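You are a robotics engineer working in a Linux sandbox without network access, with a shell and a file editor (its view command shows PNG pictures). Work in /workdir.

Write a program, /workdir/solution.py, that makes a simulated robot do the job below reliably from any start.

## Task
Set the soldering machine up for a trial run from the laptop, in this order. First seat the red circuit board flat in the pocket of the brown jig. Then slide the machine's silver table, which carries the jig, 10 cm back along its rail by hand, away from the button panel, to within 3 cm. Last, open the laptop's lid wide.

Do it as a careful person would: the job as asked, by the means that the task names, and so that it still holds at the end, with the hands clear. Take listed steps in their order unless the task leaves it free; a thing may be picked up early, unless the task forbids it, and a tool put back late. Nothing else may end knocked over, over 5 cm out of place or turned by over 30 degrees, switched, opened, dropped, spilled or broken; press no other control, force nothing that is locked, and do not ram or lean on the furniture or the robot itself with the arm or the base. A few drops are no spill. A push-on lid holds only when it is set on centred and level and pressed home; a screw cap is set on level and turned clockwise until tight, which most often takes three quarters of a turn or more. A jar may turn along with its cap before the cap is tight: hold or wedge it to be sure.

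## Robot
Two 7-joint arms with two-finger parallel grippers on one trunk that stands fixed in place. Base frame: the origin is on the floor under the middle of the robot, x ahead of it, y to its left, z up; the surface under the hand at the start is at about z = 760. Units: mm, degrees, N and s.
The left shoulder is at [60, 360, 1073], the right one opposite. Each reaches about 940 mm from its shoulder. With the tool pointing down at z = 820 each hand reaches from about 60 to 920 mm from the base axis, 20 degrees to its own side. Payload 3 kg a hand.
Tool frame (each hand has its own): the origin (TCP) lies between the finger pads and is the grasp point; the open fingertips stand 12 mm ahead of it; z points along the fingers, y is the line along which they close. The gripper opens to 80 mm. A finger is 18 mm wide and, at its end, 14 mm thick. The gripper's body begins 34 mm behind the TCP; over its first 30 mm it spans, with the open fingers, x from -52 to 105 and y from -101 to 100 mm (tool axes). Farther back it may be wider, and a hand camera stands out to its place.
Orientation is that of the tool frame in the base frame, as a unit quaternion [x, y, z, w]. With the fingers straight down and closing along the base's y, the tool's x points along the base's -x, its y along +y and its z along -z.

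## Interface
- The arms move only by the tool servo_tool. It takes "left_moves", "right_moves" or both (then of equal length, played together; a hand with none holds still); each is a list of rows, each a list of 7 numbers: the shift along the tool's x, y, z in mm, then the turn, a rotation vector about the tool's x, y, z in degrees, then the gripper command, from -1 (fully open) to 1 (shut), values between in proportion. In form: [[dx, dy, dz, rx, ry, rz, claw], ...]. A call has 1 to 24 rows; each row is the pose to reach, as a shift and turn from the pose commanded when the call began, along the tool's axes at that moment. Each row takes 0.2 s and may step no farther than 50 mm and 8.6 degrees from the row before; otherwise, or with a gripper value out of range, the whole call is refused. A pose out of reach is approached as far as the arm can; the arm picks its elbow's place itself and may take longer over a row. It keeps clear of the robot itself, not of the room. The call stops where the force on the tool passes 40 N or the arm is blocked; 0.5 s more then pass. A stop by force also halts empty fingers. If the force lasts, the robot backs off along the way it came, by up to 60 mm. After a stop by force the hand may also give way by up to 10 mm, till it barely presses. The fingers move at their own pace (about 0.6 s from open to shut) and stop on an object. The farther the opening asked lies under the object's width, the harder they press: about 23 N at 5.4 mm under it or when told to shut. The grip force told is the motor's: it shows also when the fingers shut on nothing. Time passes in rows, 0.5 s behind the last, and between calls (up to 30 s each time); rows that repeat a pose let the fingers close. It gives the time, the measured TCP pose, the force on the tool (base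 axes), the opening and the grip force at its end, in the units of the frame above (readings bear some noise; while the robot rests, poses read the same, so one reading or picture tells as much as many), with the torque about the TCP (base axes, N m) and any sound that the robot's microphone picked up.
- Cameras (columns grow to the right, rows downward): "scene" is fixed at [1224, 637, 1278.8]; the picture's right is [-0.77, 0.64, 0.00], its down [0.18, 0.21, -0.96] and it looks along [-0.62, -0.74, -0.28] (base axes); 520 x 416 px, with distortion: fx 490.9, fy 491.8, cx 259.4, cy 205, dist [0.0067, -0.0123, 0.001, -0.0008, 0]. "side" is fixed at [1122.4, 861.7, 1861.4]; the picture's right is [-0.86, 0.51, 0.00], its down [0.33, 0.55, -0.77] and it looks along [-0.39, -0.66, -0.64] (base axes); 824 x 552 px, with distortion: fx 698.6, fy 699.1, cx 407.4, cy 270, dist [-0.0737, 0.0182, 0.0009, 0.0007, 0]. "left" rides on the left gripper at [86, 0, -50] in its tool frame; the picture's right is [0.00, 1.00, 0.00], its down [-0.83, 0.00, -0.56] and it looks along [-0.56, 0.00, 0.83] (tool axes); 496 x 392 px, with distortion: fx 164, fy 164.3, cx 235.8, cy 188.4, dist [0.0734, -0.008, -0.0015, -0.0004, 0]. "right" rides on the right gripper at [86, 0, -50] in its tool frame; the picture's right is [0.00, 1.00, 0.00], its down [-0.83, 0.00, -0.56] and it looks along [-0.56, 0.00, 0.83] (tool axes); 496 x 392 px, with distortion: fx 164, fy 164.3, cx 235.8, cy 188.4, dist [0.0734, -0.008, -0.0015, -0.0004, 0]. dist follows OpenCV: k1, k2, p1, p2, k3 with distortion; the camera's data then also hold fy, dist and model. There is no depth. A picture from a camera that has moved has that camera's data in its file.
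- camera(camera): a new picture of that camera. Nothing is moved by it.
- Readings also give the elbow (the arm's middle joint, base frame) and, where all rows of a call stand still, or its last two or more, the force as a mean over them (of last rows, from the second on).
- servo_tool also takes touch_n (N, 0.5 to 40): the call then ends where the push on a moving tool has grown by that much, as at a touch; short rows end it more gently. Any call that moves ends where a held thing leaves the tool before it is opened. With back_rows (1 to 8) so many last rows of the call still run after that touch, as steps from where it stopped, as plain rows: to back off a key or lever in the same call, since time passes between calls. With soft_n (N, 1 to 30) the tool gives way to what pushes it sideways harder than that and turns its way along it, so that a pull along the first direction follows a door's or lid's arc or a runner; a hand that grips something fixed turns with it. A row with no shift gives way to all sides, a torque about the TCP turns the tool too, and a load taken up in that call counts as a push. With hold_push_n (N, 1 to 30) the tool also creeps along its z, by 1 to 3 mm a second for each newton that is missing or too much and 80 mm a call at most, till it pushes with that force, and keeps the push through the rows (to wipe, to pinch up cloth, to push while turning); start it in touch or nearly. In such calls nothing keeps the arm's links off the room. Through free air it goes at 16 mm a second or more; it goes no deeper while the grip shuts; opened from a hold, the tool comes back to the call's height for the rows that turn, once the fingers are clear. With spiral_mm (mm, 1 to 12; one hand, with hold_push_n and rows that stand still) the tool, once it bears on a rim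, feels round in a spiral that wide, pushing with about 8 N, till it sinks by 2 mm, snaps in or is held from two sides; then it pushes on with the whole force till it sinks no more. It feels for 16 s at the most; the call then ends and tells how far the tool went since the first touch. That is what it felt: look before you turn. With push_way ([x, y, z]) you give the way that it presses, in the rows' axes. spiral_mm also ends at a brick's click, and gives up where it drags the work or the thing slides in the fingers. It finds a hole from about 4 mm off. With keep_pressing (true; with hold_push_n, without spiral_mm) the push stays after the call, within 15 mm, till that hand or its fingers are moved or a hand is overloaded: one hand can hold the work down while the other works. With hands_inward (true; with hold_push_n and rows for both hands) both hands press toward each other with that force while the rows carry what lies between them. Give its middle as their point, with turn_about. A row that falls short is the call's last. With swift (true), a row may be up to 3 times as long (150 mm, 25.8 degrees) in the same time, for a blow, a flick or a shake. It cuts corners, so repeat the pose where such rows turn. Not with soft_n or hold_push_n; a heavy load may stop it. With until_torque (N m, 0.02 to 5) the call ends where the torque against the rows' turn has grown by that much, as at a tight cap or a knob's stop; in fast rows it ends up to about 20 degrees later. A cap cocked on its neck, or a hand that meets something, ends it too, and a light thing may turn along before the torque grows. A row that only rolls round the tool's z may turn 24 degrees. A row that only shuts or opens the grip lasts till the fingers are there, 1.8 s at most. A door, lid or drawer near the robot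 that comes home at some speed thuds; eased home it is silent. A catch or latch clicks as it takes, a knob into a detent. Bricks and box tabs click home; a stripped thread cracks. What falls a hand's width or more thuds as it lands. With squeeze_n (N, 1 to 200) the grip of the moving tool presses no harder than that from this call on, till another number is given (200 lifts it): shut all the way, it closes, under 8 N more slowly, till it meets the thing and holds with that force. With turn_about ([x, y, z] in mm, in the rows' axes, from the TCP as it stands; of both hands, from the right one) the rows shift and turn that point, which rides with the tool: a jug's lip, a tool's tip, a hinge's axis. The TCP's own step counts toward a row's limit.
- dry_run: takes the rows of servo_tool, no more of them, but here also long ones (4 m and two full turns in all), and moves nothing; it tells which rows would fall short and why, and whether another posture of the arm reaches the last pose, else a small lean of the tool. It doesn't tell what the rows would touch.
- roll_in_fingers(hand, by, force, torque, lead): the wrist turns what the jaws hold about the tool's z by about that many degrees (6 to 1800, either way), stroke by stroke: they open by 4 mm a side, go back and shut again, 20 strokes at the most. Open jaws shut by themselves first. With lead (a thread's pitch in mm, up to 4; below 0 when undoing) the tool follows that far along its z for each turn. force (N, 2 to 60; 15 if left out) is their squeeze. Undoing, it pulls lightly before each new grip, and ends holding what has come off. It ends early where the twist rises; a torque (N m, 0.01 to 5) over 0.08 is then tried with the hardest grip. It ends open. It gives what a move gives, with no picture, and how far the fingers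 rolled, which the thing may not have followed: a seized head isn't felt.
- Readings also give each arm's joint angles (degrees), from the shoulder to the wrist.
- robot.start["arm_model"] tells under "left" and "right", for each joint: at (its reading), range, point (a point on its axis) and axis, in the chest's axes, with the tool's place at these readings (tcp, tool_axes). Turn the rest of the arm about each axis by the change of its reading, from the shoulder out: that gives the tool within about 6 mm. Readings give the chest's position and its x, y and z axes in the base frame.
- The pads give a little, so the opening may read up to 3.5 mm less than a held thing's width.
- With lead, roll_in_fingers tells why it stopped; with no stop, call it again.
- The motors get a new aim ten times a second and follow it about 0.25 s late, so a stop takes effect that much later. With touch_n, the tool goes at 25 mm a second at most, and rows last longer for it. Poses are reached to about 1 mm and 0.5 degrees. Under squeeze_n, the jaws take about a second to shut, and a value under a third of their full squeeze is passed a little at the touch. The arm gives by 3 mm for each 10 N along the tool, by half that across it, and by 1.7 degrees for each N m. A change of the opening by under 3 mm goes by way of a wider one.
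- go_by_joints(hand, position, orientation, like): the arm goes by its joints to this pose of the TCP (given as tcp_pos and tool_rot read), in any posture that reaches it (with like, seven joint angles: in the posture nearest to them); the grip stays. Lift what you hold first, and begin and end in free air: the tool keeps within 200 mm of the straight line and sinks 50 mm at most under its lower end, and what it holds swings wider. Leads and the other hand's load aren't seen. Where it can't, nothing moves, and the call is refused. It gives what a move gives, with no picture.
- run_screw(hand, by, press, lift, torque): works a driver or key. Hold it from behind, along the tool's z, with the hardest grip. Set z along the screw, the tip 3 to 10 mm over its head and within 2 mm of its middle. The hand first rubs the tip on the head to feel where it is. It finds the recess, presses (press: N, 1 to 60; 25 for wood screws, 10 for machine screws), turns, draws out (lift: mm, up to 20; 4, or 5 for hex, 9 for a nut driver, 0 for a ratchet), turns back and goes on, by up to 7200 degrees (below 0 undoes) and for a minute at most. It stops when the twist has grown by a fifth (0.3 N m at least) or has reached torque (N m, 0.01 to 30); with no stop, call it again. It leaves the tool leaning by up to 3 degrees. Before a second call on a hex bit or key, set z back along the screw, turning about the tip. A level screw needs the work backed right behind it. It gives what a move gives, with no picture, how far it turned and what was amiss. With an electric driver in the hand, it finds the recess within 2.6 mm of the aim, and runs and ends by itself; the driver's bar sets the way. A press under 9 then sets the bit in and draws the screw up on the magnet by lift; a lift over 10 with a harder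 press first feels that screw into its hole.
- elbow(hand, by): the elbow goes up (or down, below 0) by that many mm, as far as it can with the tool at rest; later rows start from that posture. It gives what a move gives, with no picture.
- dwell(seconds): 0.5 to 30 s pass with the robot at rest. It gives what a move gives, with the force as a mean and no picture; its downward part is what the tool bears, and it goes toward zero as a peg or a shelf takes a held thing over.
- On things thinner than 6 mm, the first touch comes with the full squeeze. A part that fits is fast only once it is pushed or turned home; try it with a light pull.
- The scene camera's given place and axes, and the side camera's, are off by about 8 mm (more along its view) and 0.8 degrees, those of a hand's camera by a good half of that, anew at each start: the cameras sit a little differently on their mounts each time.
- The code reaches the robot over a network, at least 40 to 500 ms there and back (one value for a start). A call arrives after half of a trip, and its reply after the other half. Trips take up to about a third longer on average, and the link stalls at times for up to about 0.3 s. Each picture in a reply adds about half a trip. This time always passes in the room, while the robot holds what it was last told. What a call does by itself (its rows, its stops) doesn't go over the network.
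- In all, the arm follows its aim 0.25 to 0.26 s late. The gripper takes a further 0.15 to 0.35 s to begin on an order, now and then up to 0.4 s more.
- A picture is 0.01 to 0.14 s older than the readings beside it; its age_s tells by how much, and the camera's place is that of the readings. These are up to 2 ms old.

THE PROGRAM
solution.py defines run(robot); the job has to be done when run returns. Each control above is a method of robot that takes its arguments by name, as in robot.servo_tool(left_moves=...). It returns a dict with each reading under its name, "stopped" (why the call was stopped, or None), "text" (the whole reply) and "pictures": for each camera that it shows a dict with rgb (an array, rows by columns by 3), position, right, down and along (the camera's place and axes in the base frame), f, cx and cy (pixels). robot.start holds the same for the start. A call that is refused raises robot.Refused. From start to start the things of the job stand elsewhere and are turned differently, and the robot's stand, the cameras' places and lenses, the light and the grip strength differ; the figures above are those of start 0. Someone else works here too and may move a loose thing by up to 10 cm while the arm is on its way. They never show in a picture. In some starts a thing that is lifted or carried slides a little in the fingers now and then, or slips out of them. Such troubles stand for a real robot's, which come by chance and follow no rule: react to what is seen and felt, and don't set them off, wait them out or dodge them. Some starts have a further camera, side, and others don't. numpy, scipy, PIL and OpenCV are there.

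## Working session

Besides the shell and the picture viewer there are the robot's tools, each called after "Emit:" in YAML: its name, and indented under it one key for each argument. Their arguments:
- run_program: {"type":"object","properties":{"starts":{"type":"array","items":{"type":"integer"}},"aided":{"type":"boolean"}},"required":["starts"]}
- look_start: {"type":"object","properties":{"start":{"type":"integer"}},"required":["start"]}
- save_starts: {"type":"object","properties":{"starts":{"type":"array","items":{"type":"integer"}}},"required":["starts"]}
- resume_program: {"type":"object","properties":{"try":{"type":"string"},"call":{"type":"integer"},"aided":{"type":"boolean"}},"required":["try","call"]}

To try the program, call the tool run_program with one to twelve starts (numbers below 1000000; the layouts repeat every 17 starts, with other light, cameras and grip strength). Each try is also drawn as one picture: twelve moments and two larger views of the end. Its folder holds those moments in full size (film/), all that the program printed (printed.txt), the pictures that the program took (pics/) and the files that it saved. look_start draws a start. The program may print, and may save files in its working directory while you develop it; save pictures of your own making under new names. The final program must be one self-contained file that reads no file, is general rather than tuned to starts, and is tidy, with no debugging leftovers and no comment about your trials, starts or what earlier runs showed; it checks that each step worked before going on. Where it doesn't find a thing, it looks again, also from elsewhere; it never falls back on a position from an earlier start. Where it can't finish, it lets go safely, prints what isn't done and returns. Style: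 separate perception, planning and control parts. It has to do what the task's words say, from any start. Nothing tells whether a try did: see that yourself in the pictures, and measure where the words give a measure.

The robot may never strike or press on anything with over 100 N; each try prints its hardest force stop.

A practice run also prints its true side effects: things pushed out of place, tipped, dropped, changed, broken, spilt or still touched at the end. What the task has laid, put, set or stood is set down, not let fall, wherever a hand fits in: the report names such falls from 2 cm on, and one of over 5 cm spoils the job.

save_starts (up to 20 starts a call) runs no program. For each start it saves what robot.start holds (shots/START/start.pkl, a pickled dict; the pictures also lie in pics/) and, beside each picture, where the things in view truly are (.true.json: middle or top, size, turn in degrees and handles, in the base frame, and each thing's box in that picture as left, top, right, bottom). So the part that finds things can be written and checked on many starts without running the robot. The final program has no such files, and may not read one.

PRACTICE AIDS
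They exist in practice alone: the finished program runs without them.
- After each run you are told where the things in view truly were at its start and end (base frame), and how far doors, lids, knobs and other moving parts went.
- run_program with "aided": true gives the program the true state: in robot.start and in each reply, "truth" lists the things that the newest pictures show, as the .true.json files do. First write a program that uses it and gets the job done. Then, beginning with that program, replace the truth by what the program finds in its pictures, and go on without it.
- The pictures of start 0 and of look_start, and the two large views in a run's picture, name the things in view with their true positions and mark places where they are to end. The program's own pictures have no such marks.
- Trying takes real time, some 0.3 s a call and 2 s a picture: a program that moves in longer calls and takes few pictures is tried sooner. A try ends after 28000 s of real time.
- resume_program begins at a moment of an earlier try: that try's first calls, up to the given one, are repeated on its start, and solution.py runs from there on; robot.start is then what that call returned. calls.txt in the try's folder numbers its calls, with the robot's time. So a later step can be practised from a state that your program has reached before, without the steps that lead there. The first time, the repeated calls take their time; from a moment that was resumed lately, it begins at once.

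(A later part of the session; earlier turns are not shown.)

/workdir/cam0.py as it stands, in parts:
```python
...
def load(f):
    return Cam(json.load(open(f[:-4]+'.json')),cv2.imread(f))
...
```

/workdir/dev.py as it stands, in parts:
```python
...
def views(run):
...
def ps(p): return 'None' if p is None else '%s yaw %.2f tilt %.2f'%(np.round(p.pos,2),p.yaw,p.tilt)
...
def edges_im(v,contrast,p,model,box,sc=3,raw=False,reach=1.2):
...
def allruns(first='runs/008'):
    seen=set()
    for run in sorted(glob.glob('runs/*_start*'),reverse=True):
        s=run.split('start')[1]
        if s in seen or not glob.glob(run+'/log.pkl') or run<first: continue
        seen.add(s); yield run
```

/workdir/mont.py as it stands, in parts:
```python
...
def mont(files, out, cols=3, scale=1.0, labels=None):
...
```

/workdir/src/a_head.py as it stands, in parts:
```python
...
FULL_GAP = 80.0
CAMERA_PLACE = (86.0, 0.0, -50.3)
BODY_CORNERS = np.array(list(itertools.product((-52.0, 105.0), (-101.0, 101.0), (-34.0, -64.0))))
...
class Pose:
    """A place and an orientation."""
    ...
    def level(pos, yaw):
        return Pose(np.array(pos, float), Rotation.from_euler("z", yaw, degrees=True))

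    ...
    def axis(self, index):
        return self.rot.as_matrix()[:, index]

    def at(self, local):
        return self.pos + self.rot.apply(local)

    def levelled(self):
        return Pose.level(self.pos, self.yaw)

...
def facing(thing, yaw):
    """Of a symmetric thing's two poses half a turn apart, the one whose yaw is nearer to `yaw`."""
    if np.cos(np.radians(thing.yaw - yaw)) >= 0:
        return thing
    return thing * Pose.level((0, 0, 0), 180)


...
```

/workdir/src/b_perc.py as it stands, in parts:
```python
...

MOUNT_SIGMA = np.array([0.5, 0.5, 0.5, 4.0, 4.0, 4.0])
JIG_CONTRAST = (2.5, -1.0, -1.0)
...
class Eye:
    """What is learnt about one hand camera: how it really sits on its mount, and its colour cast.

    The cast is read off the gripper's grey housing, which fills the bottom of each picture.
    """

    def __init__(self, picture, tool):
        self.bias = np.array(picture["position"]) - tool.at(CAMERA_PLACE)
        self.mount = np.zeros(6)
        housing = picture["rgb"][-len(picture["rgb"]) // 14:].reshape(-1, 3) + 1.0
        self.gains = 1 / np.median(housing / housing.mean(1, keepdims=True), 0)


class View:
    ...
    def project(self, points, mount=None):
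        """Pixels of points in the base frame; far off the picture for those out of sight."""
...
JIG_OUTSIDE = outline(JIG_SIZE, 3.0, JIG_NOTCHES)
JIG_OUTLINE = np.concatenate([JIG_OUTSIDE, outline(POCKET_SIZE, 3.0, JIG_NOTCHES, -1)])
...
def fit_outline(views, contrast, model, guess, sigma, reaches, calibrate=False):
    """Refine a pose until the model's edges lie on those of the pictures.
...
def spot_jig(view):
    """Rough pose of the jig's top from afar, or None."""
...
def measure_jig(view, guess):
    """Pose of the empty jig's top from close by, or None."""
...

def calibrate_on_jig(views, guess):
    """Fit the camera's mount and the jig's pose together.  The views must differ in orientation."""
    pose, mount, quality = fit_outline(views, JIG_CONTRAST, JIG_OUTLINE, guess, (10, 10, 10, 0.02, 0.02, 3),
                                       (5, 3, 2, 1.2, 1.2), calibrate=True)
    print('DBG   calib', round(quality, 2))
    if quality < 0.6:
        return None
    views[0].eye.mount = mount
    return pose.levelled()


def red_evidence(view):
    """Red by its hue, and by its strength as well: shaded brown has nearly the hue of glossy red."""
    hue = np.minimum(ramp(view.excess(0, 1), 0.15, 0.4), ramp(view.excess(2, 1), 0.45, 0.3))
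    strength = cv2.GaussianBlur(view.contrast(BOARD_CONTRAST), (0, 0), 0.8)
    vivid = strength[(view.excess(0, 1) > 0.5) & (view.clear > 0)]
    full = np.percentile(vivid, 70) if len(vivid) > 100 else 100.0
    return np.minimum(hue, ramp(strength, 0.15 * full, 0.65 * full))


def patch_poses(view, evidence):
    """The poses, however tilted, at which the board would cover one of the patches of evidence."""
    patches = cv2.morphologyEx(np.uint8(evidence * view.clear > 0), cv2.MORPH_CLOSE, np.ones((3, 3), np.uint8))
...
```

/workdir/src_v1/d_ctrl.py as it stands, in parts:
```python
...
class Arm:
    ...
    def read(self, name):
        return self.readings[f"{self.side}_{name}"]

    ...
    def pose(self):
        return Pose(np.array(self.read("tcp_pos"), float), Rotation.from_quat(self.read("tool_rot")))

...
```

```bash
cd /workdir; cat dev.py d8.py summ.py calls.py mont.py crop.py; ls runs; ls runs/011* | head -40
```

```text
import pickle, glob, numpy as np, cv2
exec(open('src/a_head.py').read()+open('src/b_perc.py').read().replace("print('DBG","VERB and print('DBG")+open('src/c_plan.py').read()); VERB=False; np.set_printoptions(suppress=True)
def views(run):
    log=pickle.load(open(run+'/log.pkl','rb')); st=log[0][2]
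    eyes={s:Eye(st['pictures'][s],Pose(np.array(st[s+'_tcp_pos']),Rotation.from_quat(st[s+'_tool_rot']))) for s in('left','right')}; last=st; out=[]
    for k,(n,kw,o) in enumerate(log):
        if 'left_tcp_pos' in o: last=o
        if n=='camera' and kw['camera'] in eyes:
            s=kw['camera']
            args=(o['pictures'][s],eyes[s],Pose(np.array(last[s+'_tcp_pos']),Rotation.from_quat(last[s+'_tool_rot'])),last[s+'_finger_gap']); v=View(*args); v.args=args
            v.side=s; v.k=k; v.truth=o.get('truth'); out.append(v)
    return out
def ps(p): return 'None' if p is None else '%s yaw %.2f tilt %.2f'%(np.round(p.pos,2),p.yaw,p.tilt)
def draw(v,items,sc=2):
    im=cv2.resize(np.clip(v.rgb[...,::-1]*(0.6+0.4*v.clear[...,None]),0,255).astype(np.uint8),None,fx=sc,fy=sc,interpolation=cv2.INTER_CUBIC)
    for pose,model in items:
        if pose is None: continue
        for u in v.project(pose.at(model[:,0])): cv2.circle(im,tuple(np.int32(((u+.5)*sc-.5)*16)),12,(0,255,255),-1,cv2.LINE_AA,4)
    return im
def calib(run):
    V=views(run); j=measure_jig(V[1],facing(spot_jig(V[0]),0))
    j=calibrate_on_jig(V[1:6],j)
    for v in V: v.__init__(*v.args)
    return V,j
def edges_im(v,contrast,p,model,box,sc=3,raw=False,reach=1.2):
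    pts,found,n,ins=find_edges(v,v.contrast(contrast),p,model,reach,v.eye.mount)
    miss=((v.project(p.at(pts))-found)*n).sum(1)
    c=v.contrast(contrast); im=np.clip(v.rgb[...,::-1],0,255).astype(np.uint8) if raw else cv2.cvtColor(np.clip(c*1.6+30,0,255).astype(np.uint8),cv2.COLOR_GRAY2BGR)
    im=cv2.resize(im,None,fx=sc,fy=sc,interpolation=cv2.INTER_CUBIC)
    for u in v.project(p.at(model[:,0])): cv2.circle(im,tuple(np.int32(((u+.5)*sc-.5)*16)),10,(255,255,0),-1,cv2.LINE_AA,4)
    for u,mm in zip(found,miss): cv2.circle(im,tuple(np.int32(((u+.5)*sc-.5)*16)),20,(0,255,0) if abs(mm)<1 else (0,0,255),-1,cv2.LINE_AA,4)
    x0,y0,x1,y1=box
    return im[y0*sc:y1*sc,x0*sc:x1*sc]

def true_board(v):
    for t in v.truth or []:
        if t['name']=='circuit board' and t['size'][2]==12: return t

def allruns(first='runs/008'):
    seen=set()
    for run in sorted(glob.glob('runs/*_start*'),reverse=True):
        s=run.split('start')[1]
        if s in seen or not glob.glob(run+'/log.pkl') or run<first: continue
        seen.add(s); yield run
import dev
from dev import *
from multiprocessing import Pool
import io,contextlib
def one(run):
    dev.VERB=True; o=io.StringIO()
    with contextlib.redirect_stdout(o):
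        V=views(run); r=spot_jig(V[0]); j=measure_jig(V[1],facing(r,0))
        c=calibrate_on_jig(V[1:6],j) if j and run[-3:]!='101' else None
    y=round(r.pos[1]/50-0.4)*50+20
    f=lambda p: p and (p.pos-(780,y,972)).round(1).tolist()+[round(p.yaw,1)]
    return run[14:],f(j),f(c),o.getvalue().split()[2::3]
with Pool(8) as P:
    for r in P.map(one,list(allruns())): print(*r)
import pickle,sys,glob,numpy as np,re
for d in sorted(glob.glob(f'runs/{sys.argv[1]}_start*'),key=lambda d:int(d.split('start')[1])):
    t=open(d+'/log.txt').read().split('\n'); log=pickle.load(open(d+'/log.pkl','rb'))
    ev=[f"slip@{k}{[round(x) for x in o['left_tcp_pos']]}" for k,(n,kw,o) in enumerate(log) if 'left the tool' in (o.get('stopped') or '')]
    g=lambda key:[l[4+len(key):].strip() for l in t if l.startswith('DBG '+key)]
    F=max(np.linalg.norm(o[s+'_contact_force']) for n,kw,o in log for s in('left','right') if s+'_contact_force' in o)
    print(d.split('/')[1],[l for l in t if l][-1][:90].split(':')[0] if 'Done' in t[-2] else t[-2],'| n',len(log),'lost',len(g('lost')),ev,'close',len(g('close')),'low',len(g('lower')),'seat',g('seat'),'blk',len(g('blocked')),'ang',[a.split()[0] for a in g('angle')],'F',round(F))
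import pickle,sys,numpy as np
np.set_printoptions(suppress=True,linewidth=200)
log=pickle.load(open(sys.argv[1]+'/log.pkl','rb')); a,b=int(sys.argv[2]),int(sys.argv[3]); s=sys.argv[4] if len(sys.argv)>4 else 'left'
for k,(n,kw,o) in enumerate(log):
    if not a<=k<=b: continue
    if n=='camera':
        T=[(t['name'][:7],t.get('centre') or t.get('top'),t.get('yaw'),t.get('tilt')) for t in o.get('truth',[]) if t['name']=='board jig' or (t['name']=='circuit board' and t['size'][2]==12)]
        print(k,'cam',T)
    else:
        m=kw.get(s+'_moves'); ex={x:y for x,y in kw.items() if 'moves' not in x}
        print(k,n[:5],len(m) if m else '',round(m[-1][6],2) if m else '',ex or '',o[s+'_tcp_pos'],'F',o[s+'_contact_force'],'gap',o[s+'_finger_gap'],o[s+'_grip_force'],(o['stopped'] or '')[:90], [l for l in o['text'].split('\n') if 'sound' in l.lower() or 'heard' in l.lower()] or '')
import sys, cv2, numpy as np
def mont(files, out, cols=3, scale=1.0, labels=None):
    ims=[cv2.imread(f) if isinstance(f,str) else f for f in files]
    ims=[cv2.resize(i,None,fx=scale,fy=scale,interpolation=cv2.INTER_CUBIC if scale>1 else cv2.INTER_AREA) for i in ims]
    h=max(i.shape[0] for i in ims); w=max(i.shape[1] for i in ims)
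    rows=(len(ims)+cols-1)//cols
    M=np.zeros((rows*h,cols*w,3),np.uint8)
    for k,i in enumerate(ims):
        r,c=divmod(k,cols); M[r*h:r*h+i.shape[0],c*w:c*w+i.shape[1]]=i
        lab=labels[k] if labels else (files[k][-28:] if isinstance(files[k],str) else str(k))
        cv2.putText(M,str(lab),(c*w+4,r*h+14),cv2.FONT_HERSHEY_SIMPLEX,0.45,(0,255,255),1)
    cv2.imwrite(out,M)
if __name__=='__main__':
    mont(sys.argv[4:],sys.argv[1],int(sys.argv[2]),float(sys.argv[3]))
import sys, cv2
from mont import mont
# out cols scale x0 y0 x1 y1 files
out,cols,sc=sys.argv[1],int(sys.argv[2]),float(sys.argv[3]); x0,y0,x1,y1=map(int,sys.argv[4:8]); fs=sys.argv[8:]
mont([cv2.imread(f)[y0:y1,x0:x1] for f in fs],out,cols,sc,[f[-26:] for f in fs])
002_start0
003_start0
004_start0
005_start0
005_start1
005_start2
005_start3
006_start0
007_start1
007_start3
008_start0
008_start1
008_start12
009_start0
009_start1
009_start2
009_start3
009_start4
009_start5
009_start6
009_start7
010_start10
010_start11
010_start13
010_start14
010_start15
010_start16
010_start2
010_start20
010_start21
010_start23
010_start8
010_start9
011_start100
011_start101
011_start102
011_start103
011_start104
011_start105
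runs/011_start100:
calls.txt
film
film.png
log.pkl
log.txt
pics
printed.txt
solution.py

runs/011_start101:
calls.txt
film
film.png
log.pkl
log.txt
pics
printed.txt
solution.py

runs/011_start102:
calls.txt
film
film.png
log.pkl
log.txt
pics
printed.txt
solution.py

runs/011_start103:
calls.txt
film
film.png
log.pkl
log.txt
pics
printed.txt
solution.py
```

```bash
cd /workdir; python3 - <<'E'
import re
s=open('src/b_perc.py').read()
old=s[s.index('def calibrate_on_jig'):s.index('def red_evidence')]
new='''def calibrate_on_jig(views, guess):
    """Fit the camera's mount and the jig's pose together.  The views must differ in orientation."""
    eye, points = views[0].eye, JIG_OUTSIDE[::10, 0]
    sightings = [(view, measure_jig(view, guess)) for view in views]
    sightings = [(view, view.project(seen.at(points))) for view, seen in sightings if seen]
    if len(sightings) < 3:
        return None

    def misses(values):
        placed = (guess * Pose.level(values[:3], values[3])).at(points)
        return np.concatenate([(view.project(placed, values[4:]) - pixels).ravel() for view, pixels in sightings]
                              + [values[4:] / MOUNT_SIGMA])

    rough = least_squares(misses, np.zeros(10), loss="soft_l1").x
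    eye.mount = rough[4:]
    pose, eye.mount, quality = fit_outline(views, JIG_CONTRAST, JIG_OUTLINE, guess * Pose.level(rough[:3], rough[3]),
                                           (10, 10, 10, 0.02, 0.02, 3), (3, 2, 1.2, 1.2), calibrate=True)
    print('DBG   calib', round(quality, 2))
    return pose.levelled() if quality > 0.6 else None


'''
open('src/b_perc.py','w').write(s.replace(old,new))
E
sed -i 's/Pool(8)/Pool(2)/' d8.py; time OMP_NUM_THREADS=1 python3 d8.py
```

```text
105 [0.4, 0.3, -0.5, -0.2] [0.3, -0.2, 0.1, -0.0] ['0.88', '0.88', '0.87', '0.85', '0.79', '0.82', '0.8']
104 [-2.6, -0.1, 1.6, -0.2] [0.2, -0.2, -1.2, -0.2] ['0.87', '0.88', '0.86', '0.87', '0.85', '0.8', '0.85']
103 [5.6, 0.8, -6.3, 0.1] [0.4, -0.4, -1.0, 0.2] ['0.88', '0.9', '0.87', '0.85', '0.83', '0.87', '0.79']
102 [3.3, 5.7, -1.1, 0.3] [-0.0, 0.0, -0.7, 0.2] ['0.83', '0.85', '0.82', '0.87', '0.9', '0.89', '0.85']
101 [5.1, 3.6, -7.2, -0.0] None ['0.9']
100 [10.8, -0.3, -9.4, -0.2] [-3.4, 0.2, 4.2, 0.1] ['0.87', '0.85', '0.81', '0.83', '0.77', '0.85', '0.76']
9 [4.2, 5.8, -3.6, 0.2] [0.3, 0.2, -0.3, -0.2] ['0.83', '0.84', '0.88', '0.88', '0.85', '0.84', '0.83']
8 [2.1, 1.8, -11.2, -0.1] [0.2, -0.1, -1.3, -0.3] ['0.9', '0.87', '0.9', '0.85', '0.94', '0.84', '0.83']
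23 [3.3, 0.5, 4.5, -0.2] [0.4, -0.5, -0.1, 0.1] ['0.93', '0.92', '0.9', '0.91', '0.89', '0.9', '0.83']
21 [0.1, 2.3, -7.6, 0.2] [0.3, -0.5, -1.3, 0.3] ['0.78', '0.83', '0.85', '0.85', '0.95', '0.83', '0.83']
20 [2.7, -2.9, -1.6, -0.4] [-0.1, -0.5, -0.1, -0.3] ['0.85', '0.84', '0.91', '0.86', '0.95', '0.93', '0.85']
2 [-1.7, -5.3, -5.5, 0.2] [0.4, 0.5, -1.7, 0.0] ['0.84', '0.84', '0.88', '0.83', '0.95', '0.85', '0.81']
16 [-1.9, 1.3, -0.7, -0.1] [-0.1, 0.2, -0.5, 0.1] ['0.9', '0.9', '0.91', '0.92', '0.88', '0.95', '0.87']
15 [2.6, -4.5, -4.4, 0.4] [0.7, -0.1, -1.6, 0.2] ['0.85', '0.9', '0.93', '0.84', '0.88', '0.87', '0.82']
14 [-5.3, -2.8, 2.6, -0.6] [1.0, -0.5, -1.6, -0.3] ['0.86', '0.86', '0.88', '0.85', '0.92', '0.86', '0.8']
13 [-5.9, -0.2, 7.7, 0.5] [0.2, 0.0, -0.5, 0.1] ['0.89', '0.88', '0.88', '0.83', '0.93', '0.85', '0.83']
11 [2.9, -4.0, -3.2, -0.6] [-0.1, -0.0, -1.3, -0.4] ['0.84', '0.9', '0.91', '0.9', '0.85', '0.86', '0.82']
10 [-0.0, -2.2, 2.5, -0.3] [0.4, -0.3, -0.1, -0.1] ['0.85', '0.86', '0.89', '0.83', '0.84', '0.83', '0.78']
7 [1.7, 0.8, -4.7, -0.2] [-0.0, 0.3, -0.1, 0.2] ['0.91', '0.92', '0.84', '0.87', '0.94', '0.9', '0.81']
6 [-3.3, 2.2, -6.7, -0.3] [0.2, -0.6, -0.8, 0.1] ['0.83', '0.88', '0.89', '0.86', '0.9', '0.84', '0.86']
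5 [0.2, -0.8, -0.8, -0.1] [0.3, 0.2, -1.2, 0.1] ['0.9', '0.92', '0.9', '0.84', '0.82', '0.88', '0.84']
4 [0.4, 0.6, -2.8, -0.1] [0.4, -0.4, -0.9, -0.0] ['0.84', '0.8', '0.85', '0.84', '0.94', '0.83', '0.84']
3 [-6.7, 2.7, 0.4, -0.2] [0.1, -0.4, -1.0, 0.3] ['0.87', '0.87', '0.9', '0.85', '0.87', '0.87', '0.82']
1 [0.5, -3.1, -2.1, -0.1] [0.4, -0.1, 0.4, -0.1] ['0.81', '0.81', '0.88', '0.86', '0.9', '0.85', '0.84']
0 [0.5, 2.5, 1.6, 0.6] [0.8, -0.2, -0.8, -0.1] ['0.96', '0.95', '0.95', '0.96', '0.84', '0.95', '0.86']
12 [0.7, -1.5, -8.8, 0.4] [-0.1, 0.1, -0.8, 0.3] ['0.91', '0.9', '0.81', '0.85', '0.83', '0.9', '0.83']
real	2m5.421s
user	3m54.866s
sys	0m3.351s
```

```bash
cd /workdir; cat runs/011_start100/log.txt | head -20; python3 - <<'E'
from dev import *
V=views('runs/011_start100')
for v in V[:10]: print(v.k, ps(v.tool), v.tool.axis(2).round(2))
E
```

```text
Not done: seat the board, slide the table back, open the laptop (the jig was not found).
3 [ 559.4  240.4 1179.1] yaw 180.00 tilt 0.11 [-0.  0. -1.]
5 [ 768.2  268.  1072.7] yaw 180.00 tilt 0.00 [ 0.  0. -1.]
7 [ 801.5  279.3 1012.5] yaw -135.33 tilt 0.32 [ 0.01 -0.   -1.  ]
9 [ 790.   270.4 1041.9] yaw 179.74 tilt 19.70 [ 0.34  0.   -0.94]
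11 [ 801.   258.9 1012.6] yaw 134.72 tilt 0.26 [ 0. -0. -1.]
13 [ 801.   270.4 1007.7] yaw 179.89 tilt 0.26 [-0.  0. -1.]
16 [ 559.4   99.5 1180.4] yaw 179.88 tilt 0.32 [ 0.  0. -1.]
18 [ 559.1  402.1 1179.1] yaw -179.77 tilt 0.23 [ 0. -0. -1.]
20 [ 758.7  268.4 1071.7] yaw -179.77 tilt 0.23 [ 0. -0. -1.]
22 [ 801.4  280.9 1011.1] yaw -135.33 tilt 0.16 [-0.  0. -1.]
```

```bash
cd /workdir; cat > d9.py <<'E'
from dev import *
from mont import mont
V=views('runs/011_start100')
r=spot_jig(V[0]); j=measure_jig(V[1],facing(r,0))
for v in V[1:6]: print(ps(measure_jig(v,j)))
c=calibrate_on_jig(V[1:6],j); print(ps(c),V[0].eye.mount, V[0].eye.bias, V[0].eye.gains)
print([ (t['name'],t.get('centre'),t.get('top')) for t in V[1].truth if 'jig' in t['name']])
ims=[edges_im(v,JIG_CONTRAST,c,JIG_OUTLINE,(80,20,420,330),2,raw=True) for v in V[1:6]]
mont(ims,'v/a.png',3,1.0)
E
python3 d9.py
```

```text
[790.79 269.68 962.6 ] yaw -0.25 tilt 0.00
[786.59 280.08 963.86] yaw -0.27 tilt 0.00
[794.2  270.16 968.65] yaw -0.28 tilt 0.00
[786.4  260.27 963.71] yaw -0.14 tilt 0.00
[790.51 270.11 963.6 ] yaw -0.21 tilt 0.00
[776.59 270.24 976.2 ] yaw 0.08 tilt 0.00 [ -0.21183097   0.36081936  -0.12738847  -0.72682827  -5.01008036
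 -18.18293187] [ 4.3  0.  -4.7] [1.00754148 0.98159649 1.01036269]
[('jig pocket', None, [780.0, 270.0, 960.0]), ('board jig', [780.0, 270.0, 956.0], None)]
```

View /workdir/v/a.png

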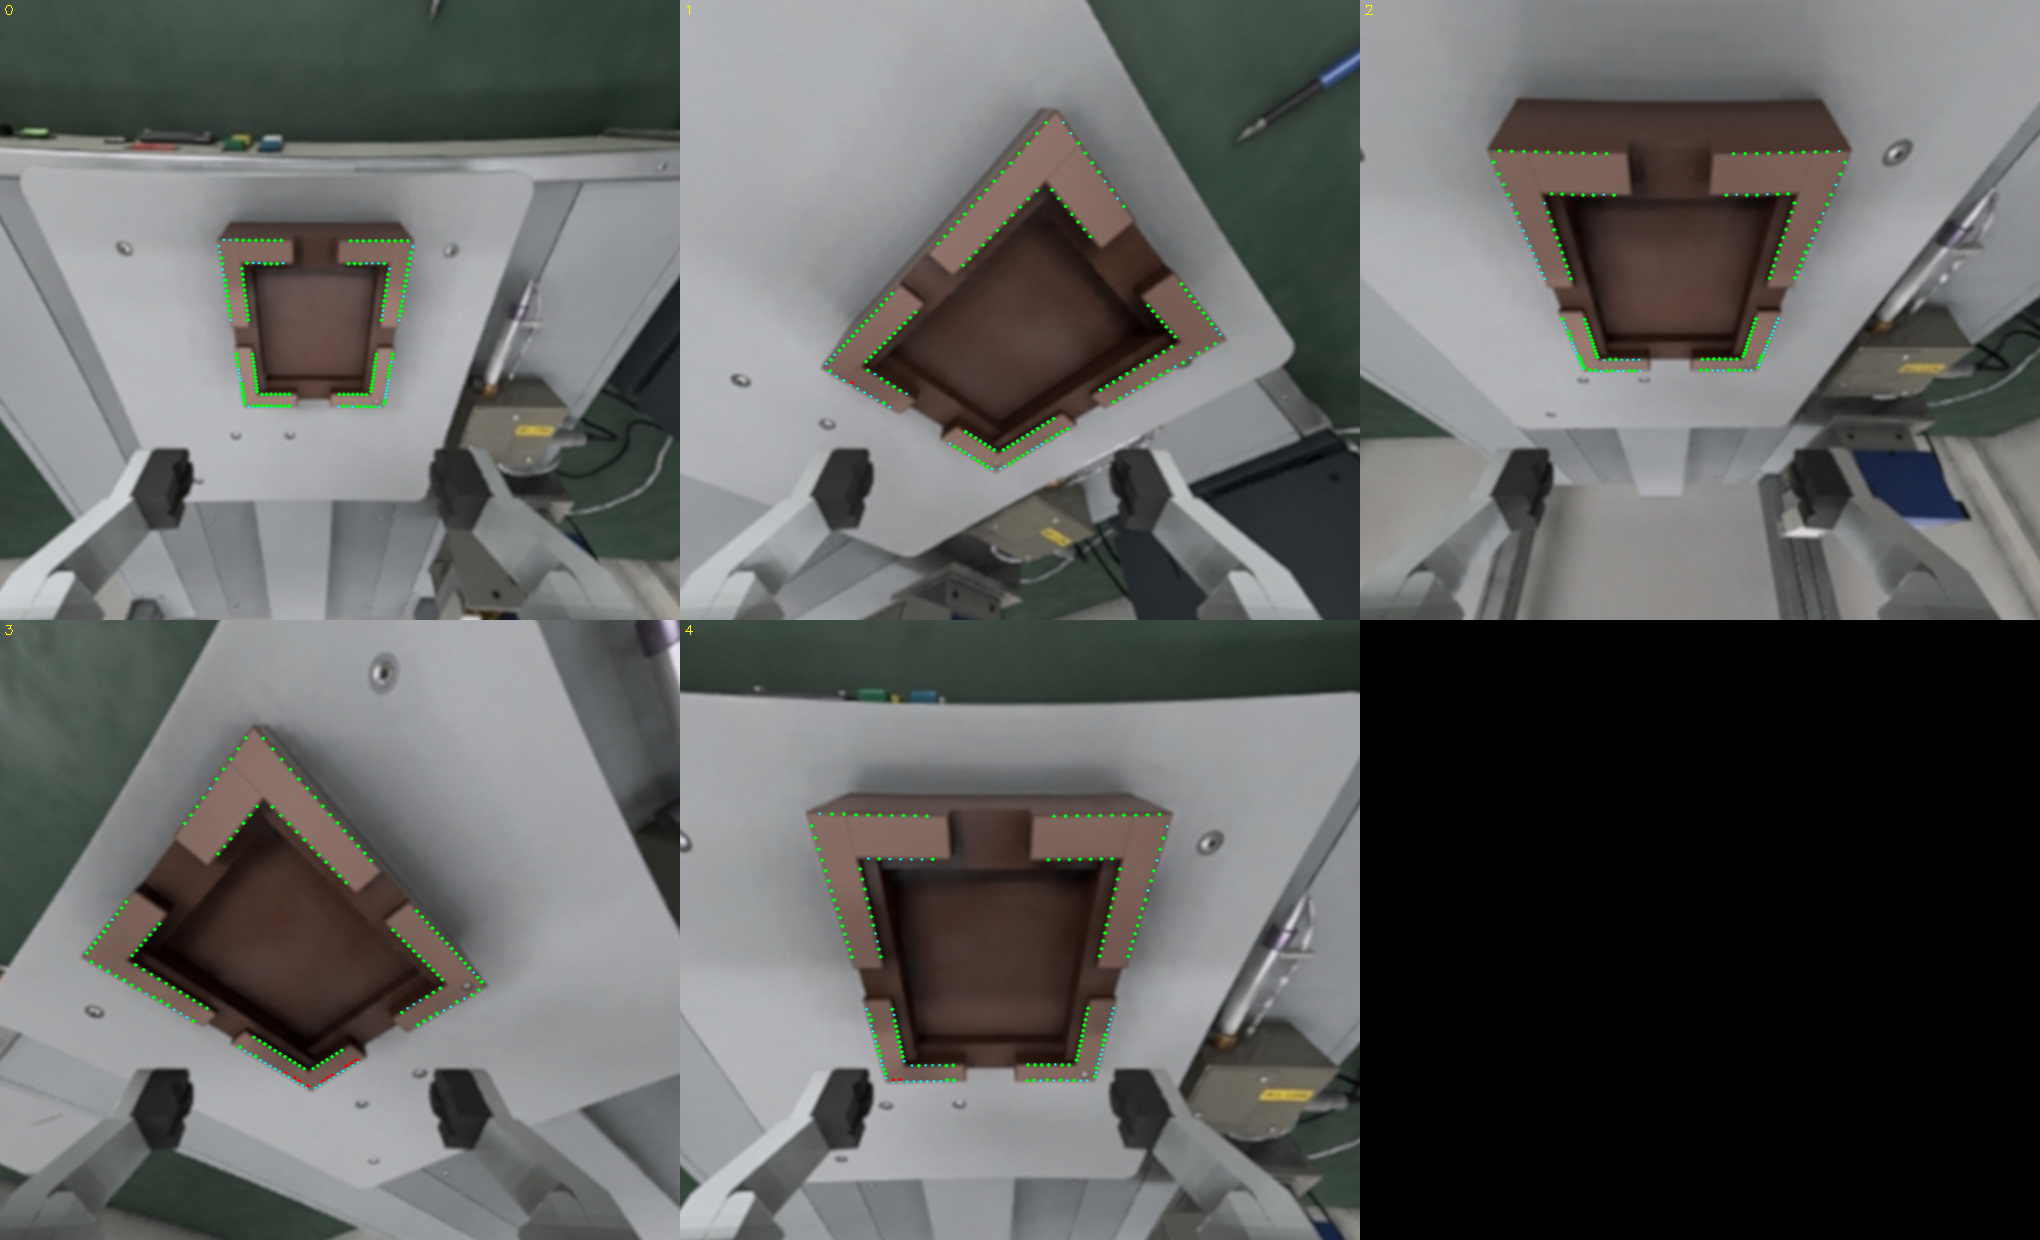

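```bash
cd /workdir; cat > d10.py <<'E'
from dev import *
for run in list(allruns())[:14]:
    V=views(run)
    A=[];b=[]
    for v in V:
        if v.side!='left': continue
        p=np.array(v.args[0]['position']); R=v.tool.rot.as_matrix()
        A.append(np.hstack([R,np.eye(3)])); b.append(p-v.tool.pos)
    A=np.vstack(A); b=np.concatenate(b); x=np.linalg.lstsq(A,b,rcond=None)[0]
    v=V[1]; rel=v.tool.rot.inv()*v.camera.rot
    print(run[5:],x.round(2),'res',np.abs(A@x-b).max().round(2),'bias',V[0].eye.bias.round(1),rel.as_matrix()[:,2].round(3), v.focal)
E
python3 d10.py; python3 - <<'E'
import pickle
st=pickle.load(open('/workdir/runs/011_start100/log.pkl','rb'))[0][2]
print(st.keys()); print(st['text'][:3000]); print({k:v for k,v in st['pictures']['left'].items() if k!='rgb'})
E
```

```text
011_start105 [ 86.2   -0.05 -50.09   0.19   1.33   0.55] res 0.59 bias [0.  1.3 0.4] [-0.562 -0.     0.827] [164.  164.3]
011_start104 [ 86.15  -0.05 -50.93   0.    -1.1   -0.3 ] res 0.58 bias [-0.1 -1.1  0.3] [-0.561 -0.001  0.828] [164.  164.3]
011_start103 [ 86.28   0.06 -50.51   0.57  -0.96   0.08] res 0.63 bias [ 0.2 -0.9  0.2] [-0.562 -0.     0.827] [164.  164.3]
011_start102 [ 86.19  -0.09 -50.73  -0.82   0.7   -0.13] res 0.74 bias [-0.8  0.7  0.1] [-0.562  0.001  0.827] [164.  164.3]
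011_start101 [90.31  2.86 25.33  3.48 -3.42 75.86] res 0.45 bias [-1.2 -0.4  0.4] [-0.564  0.001  0.826] [164.  164.3]
011_start100 [ 82.97  -0.11 -45.35   1.21   0.1    0.44] res 0.52 bias [ 4.3  0.  -4.7] [-0.561  0.002  0.828] [164.  164.3]
010_start9 [ 85.85  -0.1  -49.75  -0.09   1.14   0.86] res 0.59 bias [0.  0.9 0.4] [-0.563  0.     0.826] [164.  164.3]
010_start8 [ 86.09  -0.04 -51.31  -0.55   1.17  -0.66] res 0.6 bias [-0.7  1.5  0.3] [-0.562  0.002  0.827] [164.  164.3]
010_start23 [ 85.96   0.34 -49.91  -1.14   0.62   0.75] res 1.11 bias [-1.2  1.1  0.1] [-0.562 -0.001  0.827] [164.  164.3]
010_start21 [ 86.18  -0.02 -50.78  -0.86  -0.38  -0.16] res 0.75 bias [-1.  -0.2  0.3] [-0.563 -0.002  0.827] [164.  164.3]
010_start20 [ 86.3   -0.14 -49.65   1.03  -0.04   0.95] res 0.47 bias [1.1 0.2 0.2] [-0.563  0.001  0.827] [164.  164.3]
010_start2 [ 86.17  -0.08 -51.39  -1.04  -0.08  -0.76] res 0.97 bias [-1.2 -0.3  0.5] [-0.562  0.001  0.827] [164.  164.3]
010_start16 [ 86.25  -0.02 -50.14   1.04   0.96   0.54] res 0.41 bias [0.8 0.7 0.2] [-0.562 -0.     0.827] [164.  164.3]
010_start15 [ 85.98   0.23 -50.31  -0.22   1.05   0.36] res 0.7 bias [-0.4  1.4  0.6] [-0.566  0.     0.824] [164.  164.3]
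dict_keys(['stopped', 'text', 'clock', 'left_tcp_pos', 'left_tool_rot', 'left_contact_force', 'left_torque', 'left_finger_gap', 'left_grip_force', 'left_joint angles', 'left_elbow', 'right_tcp_pos', 'right_tool_rot', 'right_contact_force', 'right_torque', 'right_finger_gap', 'right_grip_force', 'right_joint angles', 'right_elbow', 'chest position', 'chest axes', 'truth', 'pictures', 'arm_model'])
clock: 0.0
left_tcp_pos: [545.5, 255.8, 1197.2]
left_tool_rot: [0.0, 1.0, 0.0, 0.0]
left_contact_force: [0.0, 0.4, 0.7]
left_torque: [0.0, 0.01, 0.02]
left_finger_gap: 80.0
left_grip_force: 0.1
left_joint angles: [6.3, -11.9, 5.2, 113.3, 1.1, 78.6, 11.2]
left_elbow: [74.0, 350.7, 1398.4]
right_tcp_pos: [567.9, -254.4, 1237.0]
right_tool_rot: [0.0, 1.0, 0.0, 0.0]
right_contact_force: [-0.3, 0.3, -1.1]
right_torque: [0.0, 0.0, -0.03]
right_finger_gap: 80.1
right_grip_force: 0.0
right_joint angles: [5.6, -7.5, 5.7, 102.7, 0.7, 84.8, 11.2]
right_elbow: [99.7, -346.2, 1396.8]
chest position: [-0.0, 0.1, 1073.1]
chest axes: [[1.0, 0.0, 0.0], [0.0, 1.0, 0.0], [0.0, 0.0, 1.0]]
{'position': array([ 463.8,  255.8, 1242.8]), 'right': array([-0.0012,  1.    ,  0.0018]), 'down': array([ 0.8277, -0.    ,  0.5611]), 'along': array([ 0.5611,  0.0022, -0.8277]), 'f': 164.0, 'cx': 235.8, 'cy': 188.4, 'fy': 164.3, 'dist': array([ 0.0734, -0.008 , -0.0015, -0.0004,  0.    ]), 'model': 'radial', 'age_s': 0.023}
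```

```bash
cd /workdir; python3 - <<'E'
s=open('src/b_perc.py').read()
s=s.replace('''        self.bias = np.array(picture["position"]) - tool.at(CAMERA_PLACE)
''','''        offset, along = picture["position"] - tool.at(CAMERA_PLACE), np.array(picture["along"])
        self.bias = offset - along * offset[2] / along[2]
''').replace('''    The cast is read off the gripper's grey housing, which fills the bottom of each picture.
''','''    The bias is the level shift between the places told of the camera and of the hand.  The cast is
    read off the gripper's grey housing, which fills the bottom of each picture.
''').replace("MOUNT_SIGMA = np.array([0.5, 0.5, 0.5, 4.0, 4.0, 4.0])","MOUNT_SIGMA = np.array([0.5, 0.5, 0.5, 4.0, 4.0, 7.0])")
open('src/b_perc.py','w').write(s)
s=open('src/a_head.py').read()
s=s.replace("(86.0, 0.0, -50.3)","(86.0, 0.0, -50.6)")
open('src/a_head.py','w').write(s)
E
python3 d9.py; ls runs/011_start104/pics | head -80; cat runs/011_start104/log.txt | cut -c1-170 | head -70
```

```text
[794.18 269.69 957.88] yaw -0.25 tilt 0.00
[789.98 280.09 959.22] yaw -0.27 tilt 0.00
[797.6  270.18 963.94] yaw -0.28 tilt 0.00
[789.8  260.27 958.95] yaw -0.13 tilt 0.00
[793.91 270.13 958.96] yaw -0.22 tilt 0.00
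[779.97 270.26 971.59] yaw 0.09 tilt 0.00 [ -0.19778239   0.35912884  -0.14297743  -0.71308436  -4.92177866
 -18.29111885] [ 0.91048689 -0.01328984  0.        ] [1.00754148 0.98159649 1.01036269]
[('jig pocket', None, [780.0, 270.0, 960.0]), ('board jig', [780.0, 270.0, 956.0], None)]
000_left.json
000_left.png
000_right.json
000_right.png
000_scene.json
000_scene.png
000_side.json
000_side.png
003_left.json
003_left.png
006_left.json
006_left.png
008_left.json
008_left.png
011_left.json
011_left.png
013_left.json
013_left.png
015_left.json
015_left.png
020_left.json
020_left.png
024_left.json
024_left.png
026_left.json
026_left.png
031_left.json
031_left.png
035_left.json
035_left.png
038_scene.json
038_scene.png
039_left.json
039_left.png
044_left.json
044_left.png
047_left.json
047_left.png
050_left.json
050_left.png
054_left.json
054_left.png
060_left.json
060_left.png
063_left.json
063_left.png
065_left.json
065_left.png
070_left.json
070_left.png
076_left.json
076_left.png
079_left.json
079_left.png
081_left.json
081_left.png
086_left.json
086_left.png
092_left.json
092_left.png
095_left.json
095_left.png
097_left.json
097_left.png
102_left.json
102_left.png
108_left.json
108_left.png
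110_left.json
110_left.png
112_left.json
112_left.png
117_left.json
117_left.png
123_left.json
123_left.png
126_left.json
126_left.png
128_left.json
128_left.png
DBG jig [780.17 169.84 970.75] yaw -0.18 tilt 0.00 [-0.61 -0.09 -0.2   0.33 -1.44  4.82]
DBG   search [('[292.78  23.92 774.53] yaw 75.23 tilt 1.37', 0.95)]
DBG spot [292.78  23.92 774.53] yaw 75.23 tilt 1.37
DBG   fit 0.93
DBG close 110.0 [294.09  24.89 772.22] yaw -104.97 tilt 0.70
DBG   fit 0.98
DBG close 22.0 [294.18  24.47 771.1 ] yaw -105.06 tilt 0.36
DBG   fit 0.95
DBG down 0 0 0.0 [294.06  24.9  771.18] yaw -104.93 tilt 0.38 7.10191464630307
DBG   fit 0.95
DBG held [ 0.02 -0.2   4.82] yaw -179.86 tilt 0.30
DBG DROP [501. 126. 956.] ([495.0, 200.0, 765.0], -76.0, 178)
DBG lost 79.9 [560.3 154.3 992.8]
DBG   search [('[494.18 200.   764.05] yaw 13.32 tilt 4.17', 0.81)]
DBG spot [494.18 200.   764.05] yaw 13.32 tilt 4.17
DBG   fit 0.84
DBG close 110.0 [493.79 199.61 763.99] yaw 13.64 tilt 1.49
DBG   fit 0.85
DBG close 22.0 [493.84 199.74 763.75] yaw 13.40 tilt 2.43
DBG   fit 0.7
DBG   search []
DBG down 0 0 0.0 None None
DBG lost 79.9 [493.6 199.2 774.7]
DBG   search [('[492.09 199.34 774.82] yaw 14.01 tilt 6.22', 0.89)]
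DBG spot [492.09 199.34 774.82] yaw 14.01 tilt 6.22
DBG   fit 0.91
DBG close 110.0 [493.53 199.64 764.71] yaw 13.61 tilt 2.05
DBG   fit 0.91
DBG close 22.0 [493.93 199.71 763.46] yaw 13.48 tilt 2.05
DBG   fit 0.68
DBG   search []
DBG down 0 0 0.0 None None
DBG lost 79.9 [493.8 199.3 774.6]
DBG   search [('[491.94 199.54 775.13] yaw 13.80 tilt 6.43', 0.87)]
DBG spot [491.94 199.54 775.13] yaw 13.80 tilt 6.43
DBG   fit 0.85
DBG close 110.0 [493.53 199.7  764.89] yaw 13.74 tilt 2.03
DBG   fit 0.88
DBG close 22.0 [493.84 199.56 763.49] yaw 13.52 tilt 2.01
DBG   fit 0.67
DBG   search []
DBG down 0 0 0.0 None None
DBG lost 79.9 [494.1 199.8 774.2]
DBG   search [('[492.05 199.23 774.89] yaw 13.78 tilt 6.42', 0.84)]
DBG spot [492.05 199.23 774.89] yaw 13.78 tilt 6.42
DBG   fit 0.89
DBG close 110.0 [493.54 199.79 765.1 ] yaw 13.80 tilt 1.79
DBG   fit 0.73
DBG   search [('[493.82 199.71 763.35] yaw -166.38 tilt 1.96', 0.77)]
DBG close 22.0 [493.82 199.71 763.35] yaw 13.62 tilt 1.96
DBG   fit 0.7
DBG   search []
DBG down 0 0 0.0 None None
DBG lost 79.9 [494.6 200.8 774.1]
DBG   search [('[492.03 199.58 774.35] yaw 13.97 tilt 5.93', 0.87)]
DBG spot [492.03 199.58 774.35] yaw 13.97 tilt 5.93
DBG   fit 0.84
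DBG close 110.0 [493.46 199.36 764.77] yaw 13.59 tilt 2.00
DBG   fit 0.81
DBG   search [('[493.44 199.53 763.45] yaw 13.49 tilt 2.20', 0.81)]
DBG close 22.0 [493.44 199.53 763.45] yaw 13.49 tilt 2.20
DBG   fit 0.67
DBG   search []
DBG down 0 0 0.0 None None
DBG lost 79.9 [494.4 200.1 774.5]
DBG   search [('[492.08 199.65 774.63] yaw 14.01 tilt 6.28', 0.89)]
DBG spot [492.08 199.65 774.63] yaw 14.01 tilt 6.28
DBG   fit 0.89
DBG close 110.0 [493.7  199.58 765.08] yaw 13.67 tilt 2.43
DBG   fit 0.8
```

```bash
cd /workdir; python3 mont.py v/a.png 3 1.3 runs/011_start104/pics/0{24,26,31,47,50,54}_left.png
```

```text
(no output)
```

View /workdir/v/a.png

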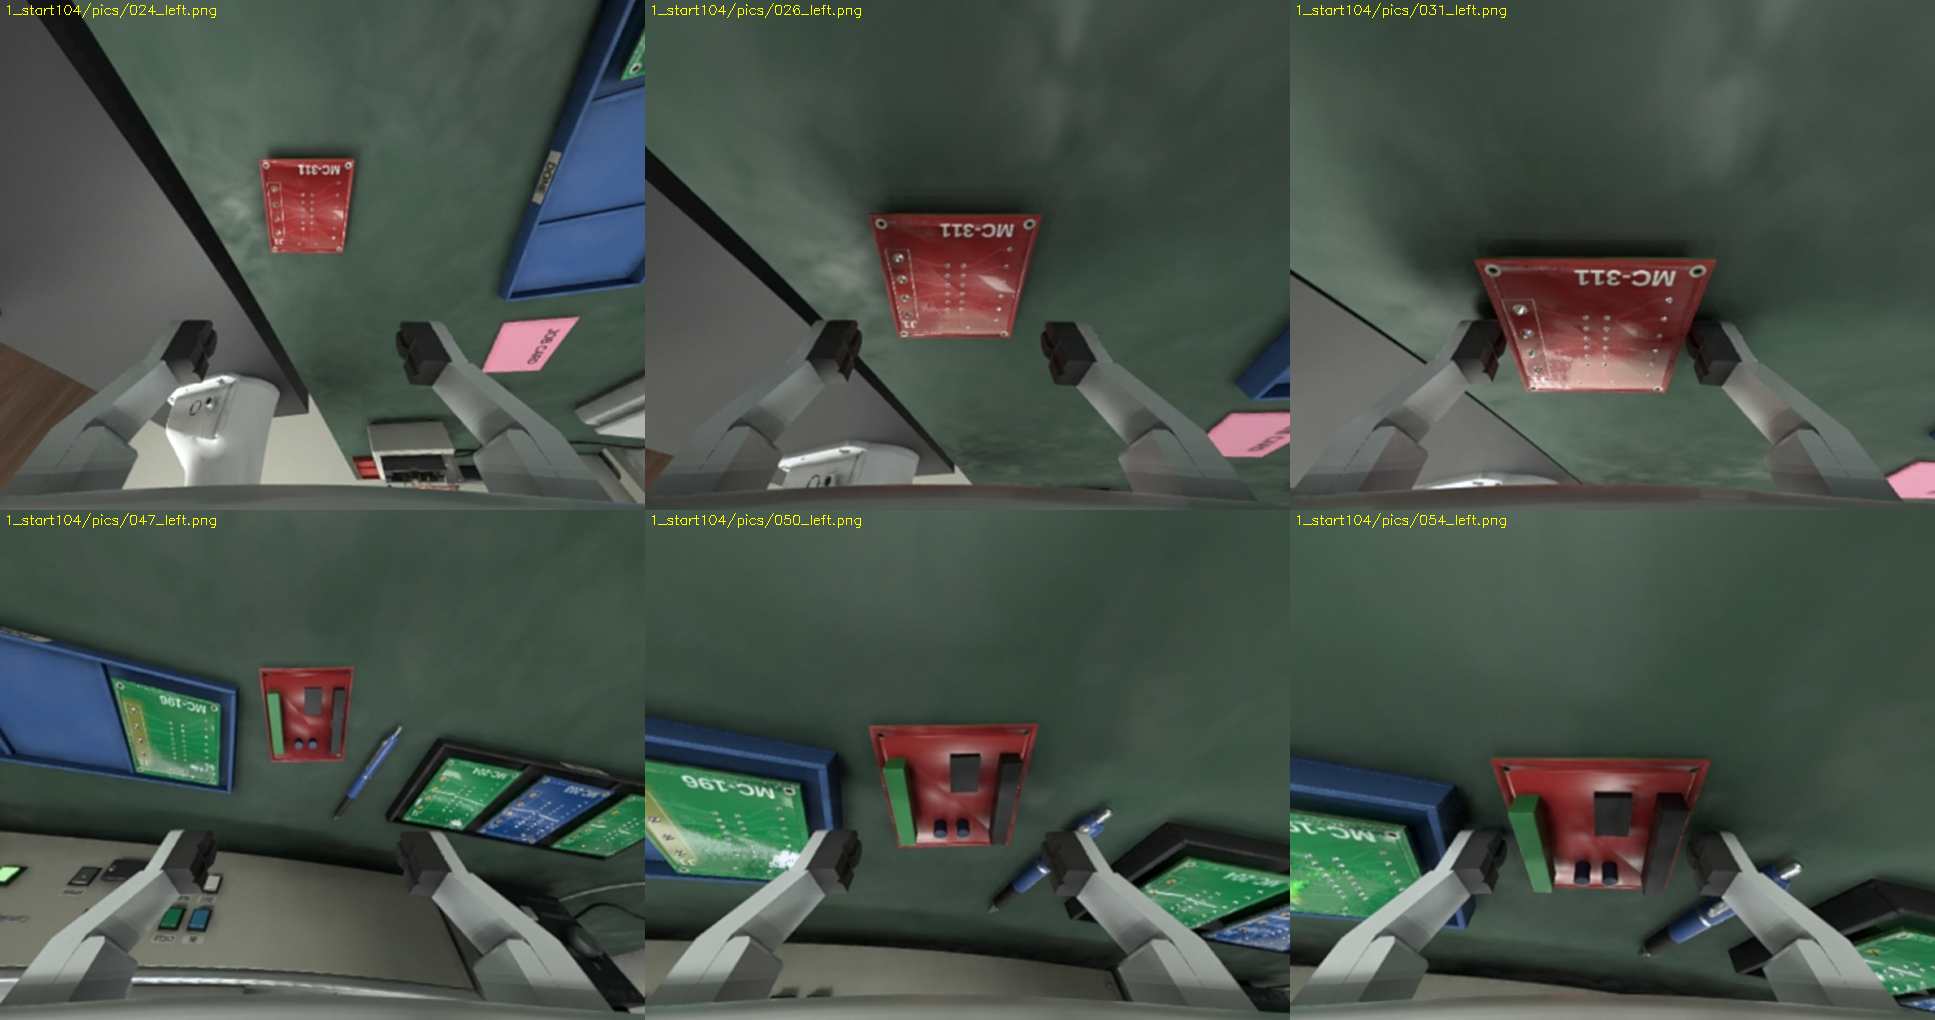

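```bash
cd /workdir; for r in 008 009 010; do python3 summ.py $r | cut -c1-150; done; sed -n '/^def carry_route/,/^def to_seat/p' src_v1/c_plan.py
```

```text
008_start0 Not done: seat the board, slide the table back, open the laptop (the board would not go into the pocket). | n 314 lost 6 [] close 18 low 0 
008_start1 Not done: seat the board, slide the table back, open the laptop (the jig was not found). | n 42 lost 0 [] close 0 low 0 seat [] blk 0 ang [
008_start12 Done | n 88 lost 0 [] close 2 low 7 seat ['[ 0.05 -0.   -0.31] yaw -0.29 tilt 0.17', 'after [-1.12 -0.43  1.81] yaw -0.67 tilt 1.26'] blk 
009_start0 Done | n 83 lost 0 [] close 2 low 5 seat ['[-0.13  0.69 -0.02] yaw 0.03 tilt 0.56', '[-0.74  0.58  0.43] yaw 0.01 tilt 0.66'] blk 0 ang ['1
009_start1 Done | n 127 lost 2 ['slip@29[531, 170, 862]', 'slip@44[530, 175, 815]'] close 6 low 10 seat ['[-0.6  -0.03 -0.02] yaw -0.11 tilt 0.25', '[
009_start2 Not done: seat the board, slide the table back, open the laptop (the board would not go into the pocket). | n 102 lost 6 [] close 12 low 0 
009_start3 Done | n 93 lost 0 [] close 2 low 10 seat ['[0.   0.36 0.21] yaw -0.17 tilt 0.48', '[-0.54  0.14  0.48] yaw -0.28 tilt 0.56'] blk 0 ang ['1
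009_start4 Done | n 83 lost 0 [] close 2 low 5 seat ['[ 0.16 -0.15 -0.51] yaw 0.11 tilt 0.34', '[-0.06 -0.3  -0.13] yaw -0.01 tilt 0.48'] blk 0 ang ['
009_start5 Done | n 105 lost 1 [] close 4 low 9 seat ['[-0.95 -0.65 -0.16] yaw -0.07 tilt 0.30', '[-1.54 -0.6   0.12] yaw -0.08 tilt 0.51'] blk 0 ang 
009_start6 Done | n 115 lost 2 ['slip@26[445, -66, 812]', 'slip@45[528, 206, 861]'] close 6 low 4 seat ['[-0.37  0.83  0.03] yaw -0.02 tilt 0.19', '[-
009_start7 Done | n 93 lost 0 [] close 2 low 10 seat ['[ 0.01 -0.79  0.52] yaw 0.03 tilt 0.21', '[-1.29 -0.95  1.31] yaw -0.04 tilt 0.22'] blk 0 ang [
010_start2 Done | n 107 lost 0 [] close 2 low 11 seat ['[0.03 1.12 1.69] yaw -0.04 tilt 2.16', '[ 0.01 -0.08  0.19] yaw 0.02 tilt 0.26', '[-0.94 -0.14
010_start8 Done | n 84 lost 0 [] close 2 low 5 seat ['[-0.12  0.41  0.1 ] yaw 0.24 tilt 0.27', '[-0.95  0.3   0.66] yaw 0.18 tilt 0.80'] blk 0 ang ['1
010_start9 Done | n 92 lost 0 [] close 2 low 9 seat ['[-0.67  0.44  0.32] yaw -0.25 tilt 0.36', '[-1.18  0.33  0.66] yaw -0.23 tilt 0.39'] blk 0 ang [
010_start10 Not done: seat the board, slide the table back, open the laptop (the board would not go into the pocket). | n 236 lost 6 ['slip@31[751, 21
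010_start11 Done | n 84 lost 0 [] close 2 low 5 seat ['[-0.26  0.18  0.27] yaw -0.16 tilt 0.62', '[-1.24  0.12  1.15] yaw 0.09 tilt 0.41'] blk 0 ang [
010_start13 Done | n 94 lost 0 [] close 2 low 5 seat ['[-0.35  1.15  1.56] yaw -0.12 tilt 2.42', '[-0.12  0.9   0.13] yaw -0.06 tilt 0.46', '[-0.72  0
010_start14 Done | n 117 lost 1 ['slip@34[294, -84, 860]'] close 6 low 10 seat ['[-0.76 -0.36 -0.05] yaw -0.40 tilt 0.08', '[-1.92 -0.53  0.44] yaw -0
010_start15 Done | n 98 lost 0 [] close 2 low 7 seat ['[0.22 0.07 1.5 ] yaw -0.26 tilt 2.17', '[-0.01  0.74 -0.08] yaw 0.21 tilt 0.56', '[-0.53  0.53 
010_start16 Done | n 82 lost 0 [] close 2 low 4 seat ['[-0.26 -0.45 -0.05] yaw -0.24 tilt 0.33', '[-0.73 -0.54  0.01] yaw -0.17 tilt 0.64'] blk 0 ang 
010_start20 Done | n 84 lost 0 [] close 2 low 5 seat ['[0.12 0.06 0.11] yaw 0.18 tilt 0.25', '[-0.48  0.02  0.84] yaw 0.11 tilt 0.48'] blk 0 ang ['132
010_start21 Done | n 92 lost 0 [] close 2 low 9 seat ['[-0.5  -0.04 -0.05] yaw 0.04 tilt 0.35', '[-0.67 -0.07  0.11] yaw -0.20 tilt 0.59'] blk 0 ang [
010_start23 Done | n 85 lost 0 [] close 4 low 3 seat ['[ 0.07 -0.19  0.03] yaw -0.13 tilt 0.52', '[-0.63 -0.24  0.3 ] yaw -0.01 tilt 0.40'] blk 0 ang 
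def carry_route(tool, jig):
    """Low over the bench to the machine's front, up, and in over the jig."""
    over_jig = hand_at(jig, (0, 0, 50))
    if tool.pos[2] > jig.pos[2] - JIG_HEIGHT - 70:
        return [Pose(np.array([*tool.pos[:2], max(tool.pos[2], over_jig.pos[2])]), tool.rot), over_jig]
    front = hand_at(jig, (-250, 0, 50))
    low = max(tool.pos[2], BENCH_Z + 100)
    return [Pose(np.array([*tool.pos[:2], low]), tool.rot), Pose(np.array([*front.pos[:2], low]), front.rot),
            front, over_jig]


def to_seat(tool, board, jig, height):
```

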